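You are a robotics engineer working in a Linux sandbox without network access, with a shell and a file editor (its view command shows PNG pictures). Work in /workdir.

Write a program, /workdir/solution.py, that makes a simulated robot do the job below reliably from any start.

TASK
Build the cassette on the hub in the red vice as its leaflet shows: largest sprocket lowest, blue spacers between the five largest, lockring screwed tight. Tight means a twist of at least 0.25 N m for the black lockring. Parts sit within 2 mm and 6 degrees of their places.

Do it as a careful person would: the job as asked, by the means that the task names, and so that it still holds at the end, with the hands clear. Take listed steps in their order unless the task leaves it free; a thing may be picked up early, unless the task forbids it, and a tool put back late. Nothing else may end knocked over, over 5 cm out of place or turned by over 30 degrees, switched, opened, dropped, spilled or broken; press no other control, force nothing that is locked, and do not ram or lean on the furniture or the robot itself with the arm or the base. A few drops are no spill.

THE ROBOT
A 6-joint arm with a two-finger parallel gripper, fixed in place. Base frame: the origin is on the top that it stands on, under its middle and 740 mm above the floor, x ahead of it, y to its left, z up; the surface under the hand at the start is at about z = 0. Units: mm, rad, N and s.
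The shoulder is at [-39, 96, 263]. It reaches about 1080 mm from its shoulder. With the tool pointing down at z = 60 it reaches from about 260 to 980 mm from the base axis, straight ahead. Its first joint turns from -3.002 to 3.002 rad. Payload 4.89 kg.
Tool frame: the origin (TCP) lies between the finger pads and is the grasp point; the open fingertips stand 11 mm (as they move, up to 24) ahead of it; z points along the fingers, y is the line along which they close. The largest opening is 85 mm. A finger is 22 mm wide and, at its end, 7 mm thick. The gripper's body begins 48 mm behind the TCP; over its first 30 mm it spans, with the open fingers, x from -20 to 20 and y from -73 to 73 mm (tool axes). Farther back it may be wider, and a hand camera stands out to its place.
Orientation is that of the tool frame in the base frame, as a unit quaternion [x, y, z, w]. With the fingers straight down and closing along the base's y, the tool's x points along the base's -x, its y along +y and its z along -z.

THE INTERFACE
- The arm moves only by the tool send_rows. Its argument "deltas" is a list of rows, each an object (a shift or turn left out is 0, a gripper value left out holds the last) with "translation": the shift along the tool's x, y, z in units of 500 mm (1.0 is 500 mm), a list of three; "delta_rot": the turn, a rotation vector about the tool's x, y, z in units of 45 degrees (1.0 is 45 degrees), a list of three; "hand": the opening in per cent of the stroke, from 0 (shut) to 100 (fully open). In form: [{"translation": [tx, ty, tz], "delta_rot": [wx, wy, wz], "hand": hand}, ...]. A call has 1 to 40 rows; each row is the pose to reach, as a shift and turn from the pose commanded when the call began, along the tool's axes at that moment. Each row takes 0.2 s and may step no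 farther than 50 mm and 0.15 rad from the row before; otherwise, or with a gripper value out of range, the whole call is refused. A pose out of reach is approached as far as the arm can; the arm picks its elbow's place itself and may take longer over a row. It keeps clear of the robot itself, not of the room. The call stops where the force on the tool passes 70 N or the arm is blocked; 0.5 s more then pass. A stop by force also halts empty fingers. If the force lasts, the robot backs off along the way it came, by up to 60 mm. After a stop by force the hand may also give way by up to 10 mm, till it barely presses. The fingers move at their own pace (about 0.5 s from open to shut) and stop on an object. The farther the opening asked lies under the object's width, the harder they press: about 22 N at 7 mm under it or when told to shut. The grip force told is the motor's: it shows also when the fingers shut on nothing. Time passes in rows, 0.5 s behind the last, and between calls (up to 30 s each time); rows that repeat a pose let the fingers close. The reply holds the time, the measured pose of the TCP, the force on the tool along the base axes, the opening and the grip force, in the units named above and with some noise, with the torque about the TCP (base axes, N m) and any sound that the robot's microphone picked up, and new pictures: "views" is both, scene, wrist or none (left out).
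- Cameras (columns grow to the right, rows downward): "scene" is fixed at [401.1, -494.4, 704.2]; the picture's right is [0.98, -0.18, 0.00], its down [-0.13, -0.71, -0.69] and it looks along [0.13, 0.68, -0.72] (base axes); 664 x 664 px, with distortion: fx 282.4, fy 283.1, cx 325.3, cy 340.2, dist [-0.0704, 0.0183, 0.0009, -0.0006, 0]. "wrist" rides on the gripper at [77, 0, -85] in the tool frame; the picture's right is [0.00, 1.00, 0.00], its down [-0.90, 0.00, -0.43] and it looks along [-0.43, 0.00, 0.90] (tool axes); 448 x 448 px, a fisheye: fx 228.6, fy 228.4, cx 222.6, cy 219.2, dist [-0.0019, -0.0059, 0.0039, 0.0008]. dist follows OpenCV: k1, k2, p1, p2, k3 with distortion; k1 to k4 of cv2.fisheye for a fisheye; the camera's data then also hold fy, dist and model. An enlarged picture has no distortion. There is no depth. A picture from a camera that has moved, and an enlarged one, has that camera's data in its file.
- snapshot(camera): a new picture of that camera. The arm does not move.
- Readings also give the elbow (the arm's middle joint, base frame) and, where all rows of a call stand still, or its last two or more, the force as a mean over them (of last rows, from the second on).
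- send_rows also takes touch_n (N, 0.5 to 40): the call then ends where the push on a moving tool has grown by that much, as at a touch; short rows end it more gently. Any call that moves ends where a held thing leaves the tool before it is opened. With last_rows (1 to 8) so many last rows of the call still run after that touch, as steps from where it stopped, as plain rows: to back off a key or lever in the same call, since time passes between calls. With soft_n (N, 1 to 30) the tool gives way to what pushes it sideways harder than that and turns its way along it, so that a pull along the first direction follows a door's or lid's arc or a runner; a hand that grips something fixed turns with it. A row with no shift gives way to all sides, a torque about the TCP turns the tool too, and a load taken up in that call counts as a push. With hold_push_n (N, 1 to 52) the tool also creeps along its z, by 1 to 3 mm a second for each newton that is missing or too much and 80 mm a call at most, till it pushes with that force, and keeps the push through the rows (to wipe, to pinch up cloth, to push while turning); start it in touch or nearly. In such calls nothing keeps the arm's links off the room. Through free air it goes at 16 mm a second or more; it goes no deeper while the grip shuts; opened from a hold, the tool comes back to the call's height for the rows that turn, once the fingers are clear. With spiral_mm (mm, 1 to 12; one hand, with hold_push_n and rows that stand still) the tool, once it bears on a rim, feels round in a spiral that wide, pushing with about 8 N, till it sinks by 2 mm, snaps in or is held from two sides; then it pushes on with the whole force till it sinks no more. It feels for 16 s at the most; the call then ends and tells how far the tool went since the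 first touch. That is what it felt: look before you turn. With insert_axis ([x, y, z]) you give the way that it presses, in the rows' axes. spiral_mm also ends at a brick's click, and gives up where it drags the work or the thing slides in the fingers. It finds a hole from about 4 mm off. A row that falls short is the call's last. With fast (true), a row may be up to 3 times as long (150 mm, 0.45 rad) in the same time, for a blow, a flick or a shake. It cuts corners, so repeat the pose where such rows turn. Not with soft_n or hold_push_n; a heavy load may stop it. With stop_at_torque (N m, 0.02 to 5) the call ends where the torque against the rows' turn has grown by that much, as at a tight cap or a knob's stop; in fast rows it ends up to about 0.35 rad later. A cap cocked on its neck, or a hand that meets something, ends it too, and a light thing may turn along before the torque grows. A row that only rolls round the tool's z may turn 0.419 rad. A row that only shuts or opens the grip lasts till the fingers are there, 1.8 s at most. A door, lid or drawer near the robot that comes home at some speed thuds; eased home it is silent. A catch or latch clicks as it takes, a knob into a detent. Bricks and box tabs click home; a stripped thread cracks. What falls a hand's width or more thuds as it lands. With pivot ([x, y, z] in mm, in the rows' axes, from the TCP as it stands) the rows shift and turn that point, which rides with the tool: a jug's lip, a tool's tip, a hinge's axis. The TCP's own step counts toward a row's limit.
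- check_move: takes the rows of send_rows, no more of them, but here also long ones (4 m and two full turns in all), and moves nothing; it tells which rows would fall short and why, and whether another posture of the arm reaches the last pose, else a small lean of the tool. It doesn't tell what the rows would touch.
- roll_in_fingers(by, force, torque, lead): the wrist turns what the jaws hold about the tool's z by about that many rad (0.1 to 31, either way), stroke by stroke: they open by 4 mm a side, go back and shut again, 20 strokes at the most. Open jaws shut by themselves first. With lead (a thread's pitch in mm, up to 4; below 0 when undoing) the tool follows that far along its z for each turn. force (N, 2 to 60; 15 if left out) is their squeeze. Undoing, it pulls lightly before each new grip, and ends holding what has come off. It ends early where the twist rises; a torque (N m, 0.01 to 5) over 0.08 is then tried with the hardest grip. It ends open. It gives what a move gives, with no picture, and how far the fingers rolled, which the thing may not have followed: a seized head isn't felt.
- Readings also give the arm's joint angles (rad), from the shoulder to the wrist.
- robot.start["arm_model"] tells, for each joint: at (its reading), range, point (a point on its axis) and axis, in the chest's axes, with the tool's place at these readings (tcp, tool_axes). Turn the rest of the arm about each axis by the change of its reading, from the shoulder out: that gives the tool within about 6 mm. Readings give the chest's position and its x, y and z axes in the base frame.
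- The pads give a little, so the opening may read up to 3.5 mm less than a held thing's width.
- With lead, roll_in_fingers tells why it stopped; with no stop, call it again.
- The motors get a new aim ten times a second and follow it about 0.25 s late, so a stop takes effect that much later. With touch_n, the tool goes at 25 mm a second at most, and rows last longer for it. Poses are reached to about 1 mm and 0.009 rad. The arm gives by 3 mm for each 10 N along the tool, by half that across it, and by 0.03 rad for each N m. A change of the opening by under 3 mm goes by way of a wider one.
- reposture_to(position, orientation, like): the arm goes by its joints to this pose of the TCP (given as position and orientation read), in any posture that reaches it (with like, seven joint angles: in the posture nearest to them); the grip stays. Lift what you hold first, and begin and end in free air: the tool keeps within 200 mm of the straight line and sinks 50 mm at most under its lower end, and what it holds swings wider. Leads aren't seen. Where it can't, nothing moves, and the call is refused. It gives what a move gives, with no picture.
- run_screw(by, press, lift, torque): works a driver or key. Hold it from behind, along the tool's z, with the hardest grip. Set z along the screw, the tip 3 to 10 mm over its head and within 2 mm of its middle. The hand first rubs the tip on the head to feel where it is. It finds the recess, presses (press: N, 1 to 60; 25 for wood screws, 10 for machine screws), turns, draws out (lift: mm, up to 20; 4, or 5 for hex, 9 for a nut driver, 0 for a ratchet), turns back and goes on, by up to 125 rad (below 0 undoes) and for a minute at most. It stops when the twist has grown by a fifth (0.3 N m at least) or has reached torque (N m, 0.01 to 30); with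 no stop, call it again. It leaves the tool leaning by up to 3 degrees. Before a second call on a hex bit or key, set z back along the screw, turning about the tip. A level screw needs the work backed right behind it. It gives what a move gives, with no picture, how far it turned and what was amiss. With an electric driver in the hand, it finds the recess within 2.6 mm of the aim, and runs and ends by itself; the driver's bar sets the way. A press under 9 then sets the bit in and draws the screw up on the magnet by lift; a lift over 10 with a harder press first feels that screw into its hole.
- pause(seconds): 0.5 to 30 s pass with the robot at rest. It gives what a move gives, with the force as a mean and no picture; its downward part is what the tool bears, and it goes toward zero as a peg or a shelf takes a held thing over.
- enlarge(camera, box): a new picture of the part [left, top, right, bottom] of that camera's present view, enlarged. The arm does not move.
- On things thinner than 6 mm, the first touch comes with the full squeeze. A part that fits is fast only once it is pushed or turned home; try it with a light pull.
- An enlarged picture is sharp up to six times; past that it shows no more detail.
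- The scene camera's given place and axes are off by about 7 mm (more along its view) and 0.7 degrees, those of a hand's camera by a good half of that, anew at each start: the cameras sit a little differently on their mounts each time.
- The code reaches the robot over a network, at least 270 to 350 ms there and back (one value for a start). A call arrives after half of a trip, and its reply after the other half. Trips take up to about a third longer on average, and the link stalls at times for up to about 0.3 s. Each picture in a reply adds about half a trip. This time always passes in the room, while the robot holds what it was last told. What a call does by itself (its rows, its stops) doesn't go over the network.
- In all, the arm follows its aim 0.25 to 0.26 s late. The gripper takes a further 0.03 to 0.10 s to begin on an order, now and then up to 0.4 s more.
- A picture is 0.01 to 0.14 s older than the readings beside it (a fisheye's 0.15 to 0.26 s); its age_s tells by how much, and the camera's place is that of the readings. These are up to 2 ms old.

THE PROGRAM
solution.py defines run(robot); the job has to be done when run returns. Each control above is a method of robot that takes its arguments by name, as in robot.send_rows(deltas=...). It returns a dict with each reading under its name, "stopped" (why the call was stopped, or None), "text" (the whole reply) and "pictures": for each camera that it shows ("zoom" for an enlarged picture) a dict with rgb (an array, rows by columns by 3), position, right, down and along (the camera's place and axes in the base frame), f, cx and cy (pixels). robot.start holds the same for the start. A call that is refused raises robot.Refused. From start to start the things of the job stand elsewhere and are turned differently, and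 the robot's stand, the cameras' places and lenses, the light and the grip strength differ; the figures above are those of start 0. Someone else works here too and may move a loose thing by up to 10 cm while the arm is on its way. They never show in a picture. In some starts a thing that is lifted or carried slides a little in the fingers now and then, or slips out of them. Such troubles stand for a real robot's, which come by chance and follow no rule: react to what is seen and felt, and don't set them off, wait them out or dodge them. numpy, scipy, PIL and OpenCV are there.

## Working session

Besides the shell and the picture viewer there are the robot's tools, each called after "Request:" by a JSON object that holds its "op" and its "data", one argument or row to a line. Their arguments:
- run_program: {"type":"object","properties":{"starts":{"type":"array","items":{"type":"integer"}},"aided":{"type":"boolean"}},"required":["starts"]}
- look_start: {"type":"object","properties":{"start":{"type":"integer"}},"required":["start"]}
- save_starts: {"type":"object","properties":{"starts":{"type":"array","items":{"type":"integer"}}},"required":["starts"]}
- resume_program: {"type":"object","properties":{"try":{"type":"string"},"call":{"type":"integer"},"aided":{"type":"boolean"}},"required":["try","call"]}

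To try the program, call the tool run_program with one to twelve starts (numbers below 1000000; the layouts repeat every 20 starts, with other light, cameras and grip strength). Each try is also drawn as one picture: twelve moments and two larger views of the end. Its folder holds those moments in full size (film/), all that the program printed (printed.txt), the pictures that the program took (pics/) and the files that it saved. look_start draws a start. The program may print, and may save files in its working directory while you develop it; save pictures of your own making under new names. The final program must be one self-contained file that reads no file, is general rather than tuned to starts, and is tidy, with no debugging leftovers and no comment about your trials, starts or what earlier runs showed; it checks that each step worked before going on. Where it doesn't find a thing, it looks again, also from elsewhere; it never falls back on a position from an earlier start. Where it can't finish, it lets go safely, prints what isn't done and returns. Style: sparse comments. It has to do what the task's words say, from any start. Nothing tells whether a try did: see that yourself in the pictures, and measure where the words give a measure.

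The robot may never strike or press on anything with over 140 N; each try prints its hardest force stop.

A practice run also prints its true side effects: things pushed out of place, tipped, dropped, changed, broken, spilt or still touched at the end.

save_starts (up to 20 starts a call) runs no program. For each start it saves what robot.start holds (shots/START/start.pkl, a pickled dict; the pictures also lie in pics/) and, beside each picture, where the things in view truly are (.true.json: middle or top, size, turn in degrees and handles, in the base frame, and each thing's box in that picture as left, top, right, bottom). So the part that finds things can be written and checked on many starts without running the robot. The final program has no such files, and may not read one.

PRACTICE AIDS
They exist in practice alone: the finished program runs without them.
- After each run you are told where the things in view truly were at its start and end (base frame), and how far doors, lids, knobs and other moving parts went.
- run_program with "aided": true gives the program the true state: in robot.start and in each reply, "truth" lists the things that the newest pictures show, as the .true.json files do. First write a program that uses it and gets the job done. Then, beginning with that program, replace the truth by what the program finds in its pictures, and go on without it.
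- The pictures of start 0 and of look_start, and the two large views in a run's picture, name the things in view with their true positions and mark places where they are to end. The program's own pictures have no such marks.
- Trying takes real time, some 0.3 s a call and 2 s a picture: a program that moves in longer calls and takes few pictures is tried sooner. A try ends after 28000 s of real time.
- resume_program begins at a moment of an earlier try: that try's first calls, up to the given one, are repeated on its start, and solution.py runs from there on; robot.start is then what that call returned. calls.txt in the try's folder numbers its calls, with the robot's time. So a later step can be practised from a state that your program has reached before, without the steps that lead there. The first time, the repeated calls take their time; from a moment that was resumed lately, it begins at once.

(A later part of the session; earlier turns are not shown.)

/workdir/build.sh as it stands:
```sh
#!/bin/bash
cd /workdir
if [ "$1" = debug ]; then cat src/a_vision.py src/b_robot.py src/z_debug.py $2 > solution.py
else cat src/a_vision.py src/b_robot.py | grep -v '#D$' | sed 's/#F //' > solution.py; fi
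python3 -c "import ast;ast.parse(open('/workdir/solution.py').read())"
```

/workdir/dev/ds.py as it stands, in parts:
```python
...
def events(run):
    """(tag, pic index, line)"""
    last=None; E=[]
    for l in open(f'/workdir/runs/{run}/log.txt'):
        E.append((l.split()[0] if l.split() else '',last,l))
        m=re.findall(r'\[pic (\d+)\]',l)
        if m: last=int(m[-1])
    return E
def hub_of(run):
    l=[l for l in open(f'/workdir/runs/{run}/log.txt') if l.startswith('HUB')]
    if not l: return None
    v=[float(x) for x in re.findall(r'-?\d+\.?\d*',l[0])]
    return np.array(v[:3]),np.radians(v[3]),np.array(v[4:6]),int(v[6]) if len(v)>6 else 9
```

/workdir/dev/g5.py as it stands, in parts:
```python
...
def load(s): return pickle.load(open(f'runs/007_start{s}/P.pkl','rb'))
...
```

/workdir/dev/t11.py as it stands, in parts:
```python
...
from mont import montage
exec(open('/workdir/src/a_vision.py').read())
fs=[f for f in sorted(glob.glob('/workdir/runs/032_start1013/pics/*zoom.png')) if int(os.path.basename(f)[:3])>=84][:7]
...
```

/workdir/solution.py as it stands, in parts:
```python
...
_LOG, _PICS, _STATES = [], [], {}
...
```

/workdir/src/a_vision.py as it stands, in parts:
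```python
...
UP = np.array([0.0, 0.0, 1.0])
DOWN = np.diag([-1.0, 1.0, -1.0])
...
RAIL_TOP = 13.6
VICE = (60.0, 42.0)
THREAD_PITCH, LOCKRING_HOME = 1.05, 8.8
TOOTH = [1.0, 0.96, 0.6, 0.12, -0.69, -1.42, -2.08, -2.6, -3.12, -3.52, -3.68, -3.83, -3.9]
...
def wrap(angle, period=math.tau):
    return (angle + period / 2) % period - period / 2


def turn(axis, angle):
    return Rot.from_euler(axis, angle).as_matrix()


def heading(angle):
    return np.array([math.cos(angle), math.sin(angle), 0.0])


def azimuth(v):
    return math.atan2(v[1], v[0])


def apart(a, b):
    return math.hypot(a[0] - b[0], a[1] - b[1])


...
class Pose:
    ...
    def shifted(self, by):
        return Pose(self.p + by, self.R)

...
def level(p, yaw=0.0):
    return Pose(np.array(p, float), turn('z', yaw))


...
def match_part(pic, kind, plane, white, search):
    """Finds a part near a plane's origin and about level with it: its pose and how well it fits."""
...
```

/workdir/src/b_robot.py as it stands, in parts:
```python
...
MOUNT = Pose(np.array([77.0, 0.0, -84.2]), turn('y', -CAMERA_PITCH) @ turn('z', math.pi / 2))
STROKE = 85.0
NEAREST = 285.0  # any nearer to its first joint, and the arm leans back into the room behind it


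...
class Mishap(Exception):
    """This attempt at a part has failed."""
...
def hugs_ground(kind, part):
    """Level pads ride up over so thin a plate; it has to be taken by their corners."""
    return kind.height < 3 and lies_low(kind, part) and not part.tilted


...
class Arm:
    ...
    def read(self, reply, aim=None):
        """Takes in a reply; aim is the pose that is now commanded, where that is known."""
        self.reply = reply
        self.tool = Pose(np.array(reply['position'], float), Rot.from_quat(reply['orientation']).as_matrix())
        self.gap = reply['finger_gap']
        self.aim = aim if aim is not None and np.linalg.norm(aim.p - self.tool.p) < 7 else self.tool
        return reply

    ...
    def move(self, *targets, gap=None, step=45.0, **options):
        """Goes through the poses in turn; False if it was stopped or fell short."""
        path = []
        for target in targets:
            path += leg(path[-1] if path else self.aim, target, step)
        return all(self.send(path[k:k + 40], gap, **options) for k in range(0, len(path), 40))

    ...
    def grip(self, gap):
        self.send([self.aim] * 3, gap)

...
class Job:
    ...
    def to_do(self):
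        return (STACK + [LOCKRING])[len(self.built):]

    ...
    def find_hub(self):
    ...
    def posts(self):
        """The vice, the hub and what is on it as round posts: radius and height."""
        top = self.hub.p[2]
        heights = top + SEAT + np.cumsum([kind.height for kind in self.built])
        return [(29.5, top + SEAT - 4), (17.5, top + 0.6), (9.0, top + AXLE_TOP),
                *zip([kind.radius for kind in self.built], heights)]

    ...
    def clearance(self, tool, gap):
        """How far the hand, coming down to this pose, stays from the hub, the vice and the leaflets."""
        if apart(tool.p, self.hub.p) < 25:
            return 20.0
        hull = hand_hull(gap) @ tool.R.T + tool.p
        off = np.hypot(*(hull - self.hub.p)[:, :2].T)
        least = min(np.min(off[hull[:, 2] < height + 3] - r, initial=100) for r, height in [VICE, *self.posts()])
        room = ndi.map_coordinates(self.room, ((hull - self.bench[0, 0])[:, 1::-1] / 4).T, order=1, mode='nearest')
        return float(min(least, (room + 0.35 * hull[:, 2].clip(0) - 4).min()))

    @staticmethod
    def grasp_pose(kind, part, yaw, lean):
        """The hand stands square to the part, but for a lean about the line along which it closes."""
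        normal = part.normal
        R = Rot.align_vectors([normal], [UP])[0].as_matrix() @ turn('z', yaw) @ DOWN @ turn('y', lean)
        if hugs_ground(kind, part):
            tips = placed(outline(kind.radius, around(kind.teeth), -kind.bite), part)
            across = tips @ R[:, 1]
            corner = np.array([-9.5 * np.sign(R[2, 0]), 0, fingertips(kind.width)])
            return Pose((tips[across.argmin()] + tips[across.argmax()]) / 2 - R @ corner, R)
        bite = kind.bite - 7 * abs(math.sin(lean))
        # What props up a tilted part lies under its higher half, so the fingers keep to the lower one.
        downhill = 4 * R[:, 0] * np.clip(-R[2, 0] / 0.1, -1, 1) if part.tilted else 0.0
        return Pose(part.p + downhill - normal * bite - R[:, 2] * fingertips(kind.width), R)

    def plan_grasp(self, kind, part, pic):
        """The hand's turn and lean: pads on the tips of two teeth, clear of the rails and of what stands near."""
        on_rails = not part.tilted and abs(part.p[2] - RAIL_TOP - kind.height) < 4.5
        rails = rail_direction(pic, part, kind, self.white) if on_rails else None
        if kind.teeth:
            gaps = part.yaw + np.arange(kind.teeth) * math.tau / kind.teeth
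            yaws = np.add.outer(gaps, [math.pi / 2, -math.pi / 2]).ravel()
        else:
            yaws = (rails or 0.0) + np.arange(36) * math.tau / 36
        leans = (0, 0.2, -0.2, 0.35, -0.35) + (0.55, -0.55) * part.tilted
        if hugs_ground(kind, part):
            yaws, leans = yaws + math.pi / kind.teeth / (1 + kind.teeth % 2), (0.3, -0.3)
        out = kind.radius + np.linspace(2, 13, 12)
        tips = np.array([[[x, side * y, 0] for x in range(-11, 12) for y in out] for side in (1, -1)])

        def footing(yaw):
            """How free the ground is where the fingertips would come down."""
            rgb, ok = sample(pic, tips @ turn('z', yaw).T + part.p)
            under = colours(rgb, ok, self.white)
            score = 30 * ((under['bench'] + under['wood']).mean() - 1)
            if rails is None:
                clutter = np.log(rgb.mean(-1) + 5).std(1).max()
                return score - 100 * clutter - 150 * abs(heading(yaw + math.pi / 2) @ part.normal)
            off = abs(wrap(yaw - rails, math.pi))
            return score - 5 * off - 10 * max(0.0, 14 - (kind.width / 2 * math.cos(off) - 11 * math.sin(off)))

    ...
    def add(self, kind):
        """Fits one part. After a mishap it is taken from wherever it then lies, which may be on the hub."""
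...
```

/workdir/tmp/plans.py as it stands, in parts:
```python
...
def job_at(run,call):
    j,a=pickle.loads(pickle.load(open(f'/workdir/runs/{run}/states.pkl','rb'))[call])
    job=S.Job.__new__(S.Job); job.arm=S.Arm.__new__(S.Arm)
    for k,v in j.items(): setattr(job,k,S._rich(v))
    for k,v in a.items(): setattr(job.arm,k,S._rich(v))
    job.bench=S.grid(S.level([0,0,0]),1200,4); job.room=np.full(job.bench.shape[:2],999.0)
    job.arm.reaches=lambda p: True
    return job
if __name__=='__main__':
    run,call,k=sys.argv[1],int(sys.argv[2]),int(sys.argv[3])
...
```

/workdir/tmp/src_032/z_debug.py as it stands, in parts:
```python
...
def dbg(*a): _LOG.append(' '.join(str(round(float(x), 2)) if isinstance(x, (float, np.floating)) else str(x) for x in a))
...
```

View /workdir/tmp/a.png

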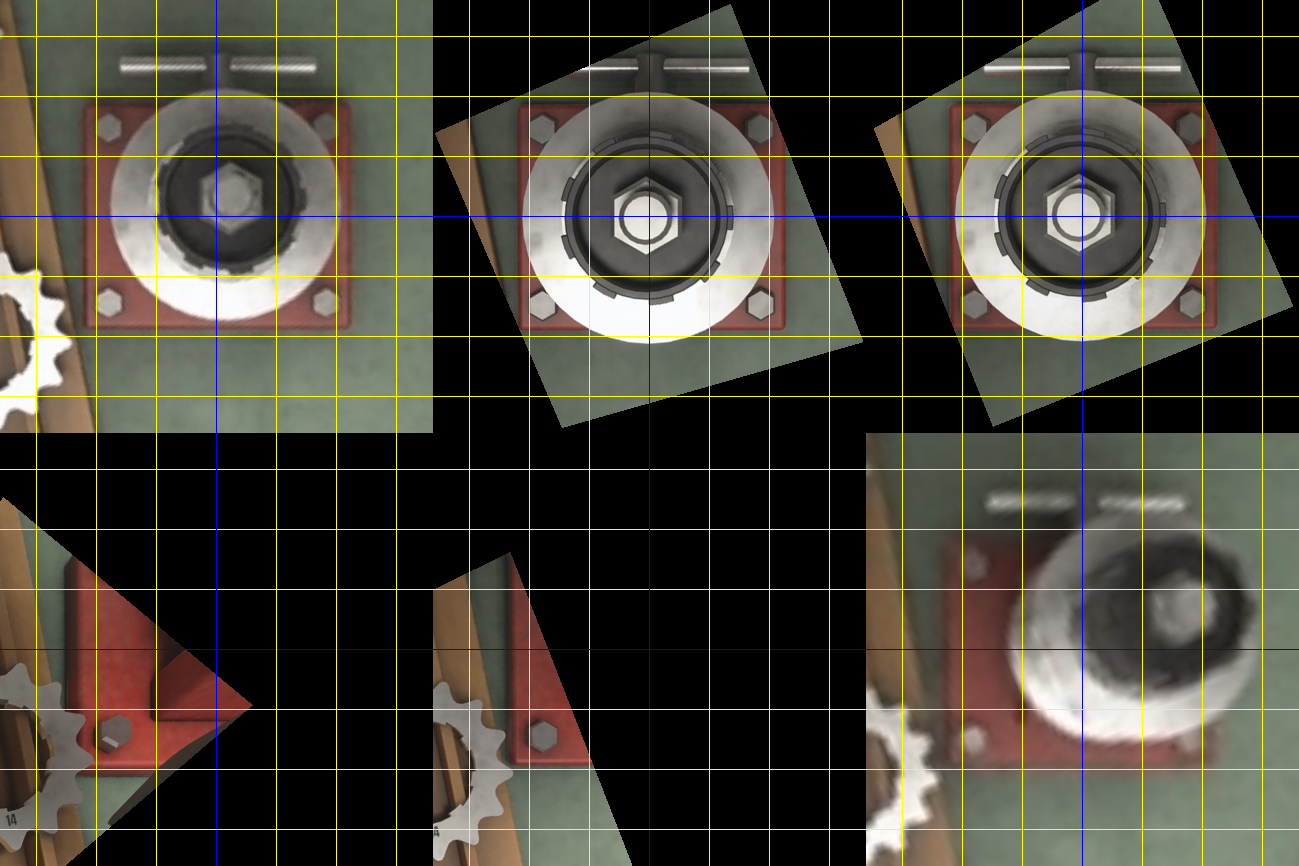

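```bash
cd /workdir && cp -r src tmp/src_033 && cp solution.py tmp/dbg_033.py && python3 - <<'E'
p='/workdir/src/a_vision.py'; s=open(p).read()
s=s.replace("VICE = (60.0, 42.0)\n","VICE = [(0, 45, 38, 11), (0, 24, 26, 42), (40, 33, 12, 34)]  # plate, jaws and handle: middle's y, half sizes, height\n")
open(p,'w').write(s)
p='/workdir/src/b_robot.py'; s=open(p).read()
old=s[s.index("        off = np.hypot(*(hull - self.hub.p)"):s.index("        room = ndi.map_coordinates")]
new='''        x, y, _ = ((hull - self.hub.p) @ self.hub.R).T
        offs = [(np.hypot(x, y) - radius, height) for radius, height in self.posts()]
        offs += [(np.maximum(abs(x) - dx, abs(y - middle) - dy), height) for middle, dx, dy, height in VICE]
        least = min(np.min(off[hull[:, 2] < height + 3], initial=100) for off, height in offs)
'''
s=s.replace(old,new)
s=s.replace('"""The vice, the hub and what is on it as round posts: radius and height."""','"""The hub and what is on it as round posts: radius and height."""')
open(p,'w').write(s)
E
./build.sh debug; python3 tmp/plans.py 033_start3052 187 53
cat > tmp/replan.py <<'E'
import sys,re,glob; sys.path.insert(0,'/workdir/tmp')
from plans import *
from multiprocessing import Pool
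def one(run):
    out=[]; P=load(run); L=open(f'/workdir/runs/{run}/log.txt').read().split('\n'); call=None; last=None; k=None
    for l in L:
        m=re.match(r'== (.*) call (\d+)',l)
        if m: call=int(m.group(2))
        if l.startswith(' inspect'):
            v=re.findall(r'-?\d+\.?\d*',l[l.index('['):]); last=([float(x) for x in v[:3]],k)
        if l.startswith(' plan'):
            job=job_at(run,call); kind=job.to_do[0]; pic=P[last[1]]
            part,q=S.match_part(pic,kind,S.level(last[0]),job.white,6)
            old=l.split(); S._LOG.clear(); job.plan_grasp(kind,part,pic); new=S._LOG[-1].split()
            if abs(S.wrap(math.radians(float(old[1])-float(new[1]))))>0.05 or old[2]!=new[2]:
                out.append(f"{run} {kind.name[:8]} OLD {' '.join(old[1:9])} NEW {' '.join(new[1:9])}")
        ks=re.findall(r'\[pic (\d+)\]',l)
        if ks: k=int(ks[-1])
    return out
if __name__=='__main__':
    runs=sorted(r.split('/')[-1] for a in sys.argv[1:] for r in glob.glob(f'/workdir/runs/{a}*'))
    with Pool(6) as p:
        for o in p.map(one,runs):
            for l in o: print(l)
E
OMP_NUM_THREADS=1 timeout 550 python3 tmp/replan.py 030_ 033_
```

```text
14-tooth sprocket [250.76 557.38  17.84] 56.0 0.9931972789115646 rails 146.4
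17.5 twist -0.84 [3.9, 1.7, 0.9, -6.9, -28.0, -34.7, -34.8]
43.2 twist -0.39 [22.6, 20.1, 12.0, -2.8, -9.7, -16.8, -33.6]
68.9 twist 0.05 [30.4, 16.0, 14.9, -5.2, -25.7, -34.4, -32.6]
94.6 twist 0.5 [23.3, 9.2, 9.3, -6.3, -18.6, -20.3, -33.8]
120.3 twist 0.95 [5.8, 0.5, 0.7, 1.0, -19.1, -33.9, -33.6]
146.0 twist 1.4 [-10.5, -13.1, -17.6, -21.7, -22.7, -22.7, -22.7]
171.7 twist 1.85 [-20.1, -20.1, -20.1, -20.1, -20.0, -18.3, -13.6]
197.5 twist 2.3 [-34.8, -34.7, -28.0, -6.9, 0.9, 1.7, 3.9]
223.2 twist 2.75 [-33.6, -16.8, -9.8, -9.7, -9.5, 0.4, 22.6]
248.9 twist -3.09 [-32.6, -27.4, -27.0, -27.4, -26.2, -4.3, 30.4]
274.6 twist -2.64 [-33.8, -20.5, -20.3, -20.5, -18.2, -4.5, 23.3]
300.3 twist -2.19 [-33.6, -33.9, -19.1, 1.0, 0.7, 0.5, 5.8]
326.0 twist -1.74 [-22.7, -22.7, -22.7, -21.7, -17.6, -13.1, -10.5]
351.7 twist -1.29 [-13.6, -18.3, -20.0, -20.1, -20.1, -20.1, -20.1]
030_start1001 12-tooth OLD 105.9 0 rails 135.5 merit 14.46 clear 81.58 NEW 135.9 0 rails 135.7 merit 14.47 clear 74.64
030_start1001 lockring OLD 140.0 0.2 rails None merit -9.17 clear 12.69 NEW 140.0 0 rails None merit -1.81 clear 11.04
030_start1002 13-tooth OLD 149.4 0 rails 134.7 merit 9.32 clear 14.51 NEW -16.8 0 rails 134.9 merit 6.37 clear 13.95
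030_start1002 lockring OLD 350.0 0 rails None merit 9.9 clear 21.46 NEW 10.0 0 rails None merit 9.91 clear 26.63
030_start1003 lockring OLD 100.0 0.2 rails None merit -8.71 clear 11.8 NEW 100.0 0 rails None merit 3.97 clear 15.4
030_start1003 lockring OLD 100.0 0.2 rails None merit -6.7 clear 13.88 NEW 100.0 0 rails None merit 5.88 clear 17.41
030_start1004 spacer OLD 112.5 0 rails 112.5 merit 16.73 clear 100.0 NEW 462.7 0 rails 112.7 merit 16.05 clear 100.0
030_start1005 spacer OLD 55.8 0 rails 55.8 merit 17.62 clear 77.02 NEW 405.6 0 rails 55.6 merit 17.38 clear 68.07
030_start1005 14-tooth OLD 62.5 0 rails 87.8 merit -7.4 clear 3.68 NEW 62.4 -0.2 rails 88.2 merit -3.11 clear 10.05
030_start1006 spacer OLD 106.4 -0.2 rails 106.4 merit -5.66 clear 8.53 NEW 456.3 -0.35 rails 106.3 merit -1.08 clear 25.39
030_start1007 lockring OLD 310.0 0 rails None merit 8.27 clear 23.39 NEW 330.0 0 rails None merit 9.75 clear 100.0
030_start1008 spacer OLD 74.7 0 rails 74.7 merit 15.89 clear 100.0 NEW 424.9 0 rails 74.9 merit 15.69 clear 100.0
030_start1008 16-tooth OLD -18.0 0 rails 115.5 merit 13.32 clear 100.0 NEW 72.0 0 rails 115.7 merit 13.33 clear 100.0
030_start1009 lockring OLD 60.0 0 rails None merit 8.54 clear 21.07 NEW 30.0 0 rails None merit 12.35 clear 57.65
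030_start1011 lockring OLD 110.0 0 rails None merit 10.16 clear 35.94 NEW 30.0 0 rails None merit 12.5 clear 23.12
033_start3006 spacer OLD 106.5 -0.2 rails 106.5 merit -5.99 clear 8.53 NEW 456.4 -0.35 rails 106.4 merit -1.19 clear 25.57
033_start3006 lockring OLD 100.0 0 rails None merit 7.14 clear 23.24 NEW 50.0 0 rails None merit 9.4 clear 27.91
033_start3010 13-tooth OLD 406.4 0 rails 74.7 merit -6.07 clear 3.89 NEW 406.4 -0.2 rails 74.9 merit -2.2 clear 10.55
033_start3012 14-tooth OLD 454.6 -0.2 rails 146.2 merit -51.78 clear 10.53 NEW 120.3 0 rails 146.5 merit -19.27 clear 1.1
033_start3012 13-tooth OLD 143.9 0 rails 143.9 merit 13.74 clear 17.35 NEW 337.7 0 rails 143.6 merit 13.67 clear 20.59
033_start3016 spacer OLD 352.6 0 rails 142.6 merit -24.9 clear 3.7 NEW 342.5 0.35 rails 142.5 merit -10.46 clear 11.46
033_start3032 14-tooth OLD 94.7 -0.2 rails 146.1 merit -51.14 clear 10.49 NEW 120.4 0 rails 146.3 merit -19.22 clear 1.14
033_start3032 14-tooth OLD 463.9 -0.2 rails 145.7 merit -27.1 clear 12.77 NEW 129.6 0 rails 145.8 merit 2.78 clear 7.64
033_start3032 13-tooth OLD 339.9 0 rails 145.0 merit 13.74 clear 20.36 NEW 146.0 0 rails 145.0 merit 11.34 clear 15.17
033_start3052 spacer OLD 121.9 0 rails 121.9 merit 15.62 clear 100.0 NEW 472.0 0 rails 122.0 merit 15.38 clear 100.0
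033_start3052 14-tooth OLD 94.6 -0.2 rails 146.4 merit -52.99 clear 10.54 NEW 480.3 0 rails 146.4 merit -19.91 clear 1.0
033_start3052 lockring OLD 20.0 0 rails None merit 10.31 clear 23.24 NEW 90.0 0 rails None merit 10.35 clear 23.65
033_start3072 14-tooth OLD 94.6 -0.2 rails 146.0 merit -50.46 clear 11.24 NEW 120.3 0 rails 146.3 merit -17.2 clear 1.63
033_start3072 13-tooth OLD 338.3 0 rails 144.0 merit 13.69 clear 24.72 NEW 144.4 0 rails 143.9 merit 13.76 clear 17.44
```

```bash
cd /workdir && python3 - <<'E'
p='/workdir/src/a_vision.py'; s=open(p).read()
s=s.replace("VICE = [(0, 45, 38, 11), (0, 24, 26, 42), (40, 33, 12, 34)]  # plate, jaws and handle: middle's y, half sizes, height\n",
"VICE = [(0, 41, 34, 12), (0, 24, 26, 42), (40, 33, 12, 34)]  # bolts, jaws and handle: middle's y, half sizes, height\n")
open(p,'w').write(s)
p='/workdir/src/b_robot.py'; s=open(p).read()
s=s.replace("        least = min(np.min(off[hull[:, 2] < height + 3], initial=100) for off, height in offs)\n",
"        least = min(np.maximum(off, hull[:, 2] - height).min() for off, height in offs)\n")
open(p,'w').write(s)
E
./build.sh debug; python3 tmp/plans.py 033_start3052 187 53 | head -8;  OMP_NUM_THREADS=1 timeout 550 python3 tmp/replan.py 030_ 033_
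```

```text
14-tooth sprocket [250.76 557.38  17.84] 56.0 0.9931972789115646 rails 146.4
17.5 twist -0.84 [5.8, 5.7, 0.9, -6.9, -21.4, -30.8, -34.8]
43.2 twist -0.39 [24.2, 24.1, 12.0, -2.8, -9.7, -14.6, -29.6]
68.9 twist 0.05 [20.1, 20.0, 14.9, -5.2, -23.0, -34.4, -30.6]
94.6 twist 0.5 [13.3, 13.2, 11.8, -6.3, -18.6, -20.3, -29.7]
120.3 twist 0.95 [4.7, 4.5, 4.7, 2.2, -15.1, -27.7, -33.6]
146.0 twist 1.4 [-5.9, -13.1, -17.6, -21.7, -22.7, -22.7, -22.7]
171.7 twist 1.85 [-20.1, -20.1, -20.1, -20.1, -20.0, -18.3, -13.6]
030_start1001 12-tooth OLD 105.9 0 rails 135.5 merit 14.46 clear 81.58 NEW 135.9 0 rails 135.7 merit 14.47 clear 69.83
030_start1001 lockring OLD 140.0 0.2 rails None merit -9.17 clear 12.69 NEW 140.0 0 rails None merit -3.13 clear 9.71
030_start1002 13-tooth OLD 149.4 0 rails 134.7 merit 9.32 clear 14.51 NEW -16.8 0 rails 134.9 merit 6.37 clear 13.95
030_start1002 lockring OLD 350.0 0 rails None merit 9.9 clear 21.46 NEW 10.0 0 rails None merit 9.91 clear 26.63
030_start1003 lockring OLD 100.0 0.2 rails None merit -8.71 clear 11.8 NEW 100.0 0 rails None merit -1.13 clear 10.3
030_start1003 lockring OLD 100.0 0.2 rails None merit -6.7 clear 13.88 NEW 100.0 0 rails None merit -1.31 clear 10.22
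030_start1004 spacer OLD 112.5 0 rails 112.5 merit 16.73 clear 100.0 NEW 462.7 0 rails 112.7 merit 16.05 clear 98.5
030_start1005 spacer OLD 55.8 0 rails 55.8 merit 17.62 clear 77.02 NEW 405.6 0 rails 55.6 merit 17.38 clear 68.07
030_start1005 14-tooth OLD 62.5 0 rails 87.8 merit -7.4 clear 3.68 NEW 62.4 -0.2 rails 88.2 merit -3.11 clear 10.05
030_start1006 spacer OLD 106.4 -0.2 rails 106.4 merit -5.66 clear 8.53 NEW 456.3 -0.35 rails 106.3 merit -1.08 clear 23.38
030_start1007 lockring OLD 310.0 0 rails None merit 8.27 clear 23.39 NEW 330.0 0 rails None merit 9.75 clear 81.2
030_start1008 spacer OLD 74.7 0 rails 74.7 merit 15.89 clear 100.0 NEW 424.9 0 rails 74.9 merit 15.69 clear 86.62
030_start1008 16-tooth OLD -18.0 0 rails 115.5 merit 13.32 clear 100.0 NEW 72.0 0 rails 115.7 merit 13.33 clear 146.91
030_start1009 lockring OLD 60.0 0 rails None merit 8.54 clear 21.07 NEW 30.0 0 rails None merit 12.35 clear 57.65
030_start1011 lockring OLD 110.0 0 rails None merit 10.16 clear 35.94 NEW 30.0 0 rails None merit 12.5 clear 23.12
033_start3006 spacer OLD 106.5 -0.2 rails 106.5 merit -5.99 clear 8.53 NEW 456.4 -0.35 rails 106.4 merit -1.19 clear 23.56
033_start3006 lockring OLD 100.0 0 rails None merit 7.14 clear 23.24 NEW 50.0 0 rails None merit 9.4 clear 27.91
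033_start3010 13-tooth OLD 406.4 0 rails 74.7 merit -6.07 clear 3.89 NEW 406.4 -0.2 rails 74.9 merit -2.2 clear 10.55
033_start3012 14-tooth OLD 454.6 -0.2 rails 146.2 merit -51.78 clear 10.53 NEW 120.3 -0.2 rails 146.5 merit -14.37 clear 4.58
033_start3016 spacer OLD 352.6 0 rails 142.6 merit -24.9 clear 3.7 NEW 342.5 0.35 rails 142.5 merit -10.46 clear 11.46
033_start3032 14-tooth OLD 94.7 -0.2 rails 146.1 merit -51.14 clear 10.49 NEW 120.4 -0.2 rails 146.3 merit -14.9 clear 4.47
033_start3032 14-tooth OLD 463.9 -0.2 rails 145.7 merit -27.1 clear 12.77 NEW 129.6 0 rails 145.8 merit 2.78 clear 7.64
033_start3032 13-tooth OLD 339.9 0 rails 145.0 merit 13.74 clear 20.36 NEW 146.0 0 rails 145.0 merit 12.44 clear 16.27
033_start3052 spacer OLD 121.9 0 rails 121.9 merit 15.62 clear 100.0 NEW 472.0 0 rails 122.0 merit 15.38 clear 131.94
033_start3052 14-tooth OLD 94.6 -0.2 rails 146.4 merit -52.99 clear 10.54 NEW 120.3 -0.2 rails 146.4 merit -13.96 clear 4.74
033_start3052 lockring OLD 20.0 0 rails None merit 10.31 clear 23.24 NEW 90.0 0 rails None merit 10.35 clear 23.65
033_start3072 14-tooth OLD 94.6 -0.2 rails 146.0 merit -50.46 clear 11.24 NEW 480.3 0 rails 146.3 merit -12.62 clear 2.77
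033_start3072 13-tooth OLD 338.3 0 rails 144.0 merit 13.69 clear 24.72 NEW 144.4 0 rails 143.9 merit 13.03 clear 16.71
```

```bash
cd /workdir && cat tmp/x2.py | head -70; ls tmp/x*.py; cat dev/low.sh; grep -n '^==' runs/033_start3052/log.txt | sed -n 9,18p | cut -c1-60; sed -n '204,208p' runs/033_start3052/calls.txt | cut -c1-120
```

```text
# dev only: let parts go on purpose, to practise the recovery
_pick, _seated = Job.pick, Job.seated
_DONE = {}
def _pick2(self, kind, part, pic):
    held = _pick(self, kind, part, pic)
    n = len(self.built)
    if n in _DONE: return held
    arm = self.arm
    rng = np.random.default_rng(int(abs(arm.robot.start['position'][0]) * 10) + 977 * n)
    _DONE[n] = mode = 'flat' if kind.height < 3 and arm.robot.start['position'][0] * 10 % 2 < 9 and n % 4 == 0 else rng.choice(MODES)
    dbg('SABOTAGE', mode)
    if mode in ('none', 'press'): return held
    if mode == 'mid': arm.move(arm.aim.shifted(60 * UP))
    if mode == 'high': self.rise()
    if mode == 'axle': self.travel(self.onto_hub(kind, held, self.part_yaw(kind, held), self.hub.p[2] + AXLE_TOP + 4))
    if mode == 'flat':
        spot = self.hub.p + 300 * heading(self.hub.yaw - math.pi / 2) + (0 if kind is not SPACER else 30 + 25 * n) * heading(self.hub.yaw)
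        pose = level([spot[0], spot[1], 12 + kind.height], (arm.tool * held).yaw) * held.inverse()
        self.travel(pose); arm.move(pose.shifted(-12 * UP), step=2, touch_n=4)
    arm.grip(min(kind.width + 6, STROKE))
    if mode != 'flat': arm.move(arm.aim.shifted(10 * UP))
    raise Mishap('it slipped out')
def _seated2(self, kind, yaw):
    ok = _seated(self, kind, yaw)
    if _DONE.get(len(self.built)) == 'press':
        _DONE[len(self.built)] = 'none'
        return False
    return ok
Job.pick, Job.seated = _pick2, _seated2
MODES = ['flat', 'mid', 'high', 'high', 'axle', 'none', 'none']
tmp/x1.py
tmp/x2.py
tmp/x3.py
#!/bin/bash
cd /workdir
for d in runs/$1_*; do echo "## $d"; awk '/^==/{k=$2} /inspect/{i=$0} /plan/{l=$3} /again/{split($0,x,/[][]/); split(x[2],c," "); z=c[3]; low=(z<12 && k!="lockring")} /down \[/{split($0,y,/[][]/); w=y[2]} /gripped/&&low{printf "\n%s z%s lean %s down[%s] gap %.1f F%s", substr(k,1,2),z,l,w,$2-$3,$4} /in hand/&&low{split($0,u,/[][]/); n=split(u[5],v," "); printf " (t%s q%s)", v[2], v[5]} / shut /{printf " S%s/%s",$2,$3} /felt/&&low{printf " felt"} /pressed/&&low{printf " P"} /MISHAP/&&low{printf " <%s %s %s>",$3,$4,$5}' $d/log.txt | sed 's/  */ /g'; echo; done
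123:== 14-tooth sprocket call 187 t 335.3 [pic 53]
135:== 14-tooth sprocket call 206 t 378.9 [pic 59]
150:== 14-tooth sprocket call 233 t 459.7 [pic 70]
162:== 14-tooth sprocket call 252 t 511.3 [pic 76]
174:== 14-tooth sprocket call 271 t 560.8 [pic 82]
188:== 14-tooth sprocket call 293 t 612.8 [pic 88]
203:== 14-tooth sprocket call 320 t 695.5 [pic 99]
219:== 13-tooth sprocket call 341 t 734.2 [pic 104]
230:== 12-tooth sprocket call 359 t 759.3 [pic 109]
244:== lockring call 379 t 792.7 [pic 114]
204 378.9 s send_rows
205 379.2 s enlarge
206 385.4 s enlarge
207 390.0 s send_rows
208 390.3 s enlarge
```

```bash
cd /workdir && python3 - <<'E'
p='/workdir/src/b_robot.py'; s=open(p).read()
old=s[s.index("    @staticmethod\n    def grasp_pose"):s.index("        if hugs_ground(kind, part):\n            tips")]
new='''    @staticmethod
    def grasp_pose(kind, part, yaw, lean):
        """The hand stands square to the part, but for a lean about the line along which it closes."""
        normal = part.normal
        slant = Rot.align_vectors([normal], [UP])[0].as_rotvec()
        if part.tilted and kind.height < 4 and VAR['right']:
            # Upright fingers get deeper beside a thin part whose lower edge is on the ground.
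            slant *= max(0.0, 1 - 0.3 / part.tilt)
        R = Rot.from_rotvec(slant).as_matrix() @ turn('z', yaw) @ DOWN @ turn('y', lean)
'''
s=s.replace(old,new)
s=s.replace("        downhill = 4 * R[:, 0] * np.clip(-R[2, 0] / 0.1, -1, 1) if part.tilted else 0.0\n",
"        downhill = VAR['shift'] * R[:, 0] * np.clip(R[:2, 0] @ normal[:2] / 0.07, -1, 1)\n")
s=s.replace("                return score - 100 * clutter - 150 * abs(heading(yaw + math.pi / 2) @ part.normal)\n",
"                slope = abs(math.sin(yaw - azimuth(part.normal))) if part.tilted else 0.0\n                return score - 100 * clutter - 60 * slope\n")
s=s.replace("            gaps = part.yaw + np.arange(kind.teeth) * math.tau / kind.teeth\n",
"            gaps = part.yaw + np.arange(0, kind.teeth, 0.5 if part.tilted and VAR['half'] else 1) * math.tau / kind.teeth\n")
s=s.replace("STROKE = 85.0\n","STROKE = 85.0\nVAR = {'right': True, 'shift': 4, 'half': False}\n")
open(p,'w').write(s)
E
cat > tmp/x4.py <<'E'

# dev only: lay thin parts down off their rails, to practise the tilted grip
_pick = Job.pick
_DONE = {}
VARIANTS = [dict(right=False, shift=4, half=False), dict(right=True, shift=4, half=False), dict(right=True, shift=4, half=True), dict(right=True, shift=7, half=True)]
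_rd = rail_direction
_LAST = [None]
def rail_direction(*a):
    _LAST[0] = _rd(*a)
    return _LAST[0]
def _pick2(self, kind, part, pic):
    n = len(self.built)
    seed = int(abs(self.arm.lens['cx']) * 1000)
    VAR.update(VARIANTS[(seed + n // 2) % 4])
    held = _pick(self, kind, part, pic)
    if n in _DONE or kind.height > 6 or _LAST[0] is None: return held
    arm = self.arm
    rng = np.random.default_rng(seed + 977 * n)
    across = heading(_LAST[0] + math.pi / 2)
    if across @ (part.p - self.hub.p) < 0 and (apart(part.p, self.hub.p) < 170 or rng.random() < 0.7): across = -across
    by = rng.uniform(14, kind.radius + 4)
    _DONE[n] = True
    dbg('SABOTAGE', (seed + n // 2) % 4, by)
    arm.move(arm.aim.shifted(by * across), step=10)
    arm.move(arm.aim.shifted(-5 * UP), step=2, touch_n=3)
    arm.grip(min(kind.width + 8, STROKE))
    arm.move(arm.aim.shifted(10 * UP))
    self.seen.append((kind, 1.0, part.p + by * across))
    raise Mishap('it slipped out')
Job.pick = _pick2
Job.screw_down = lambda self: None
def _build(self):
    self.find_hub()
    while len(self.built) < 11:
        kind = self.to_do[0]
        self.add(kind)
        self.built.append(kind)
Job.build = _build
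E
./build.sh debug tmp/x4.py
```

```text
(no output)
```

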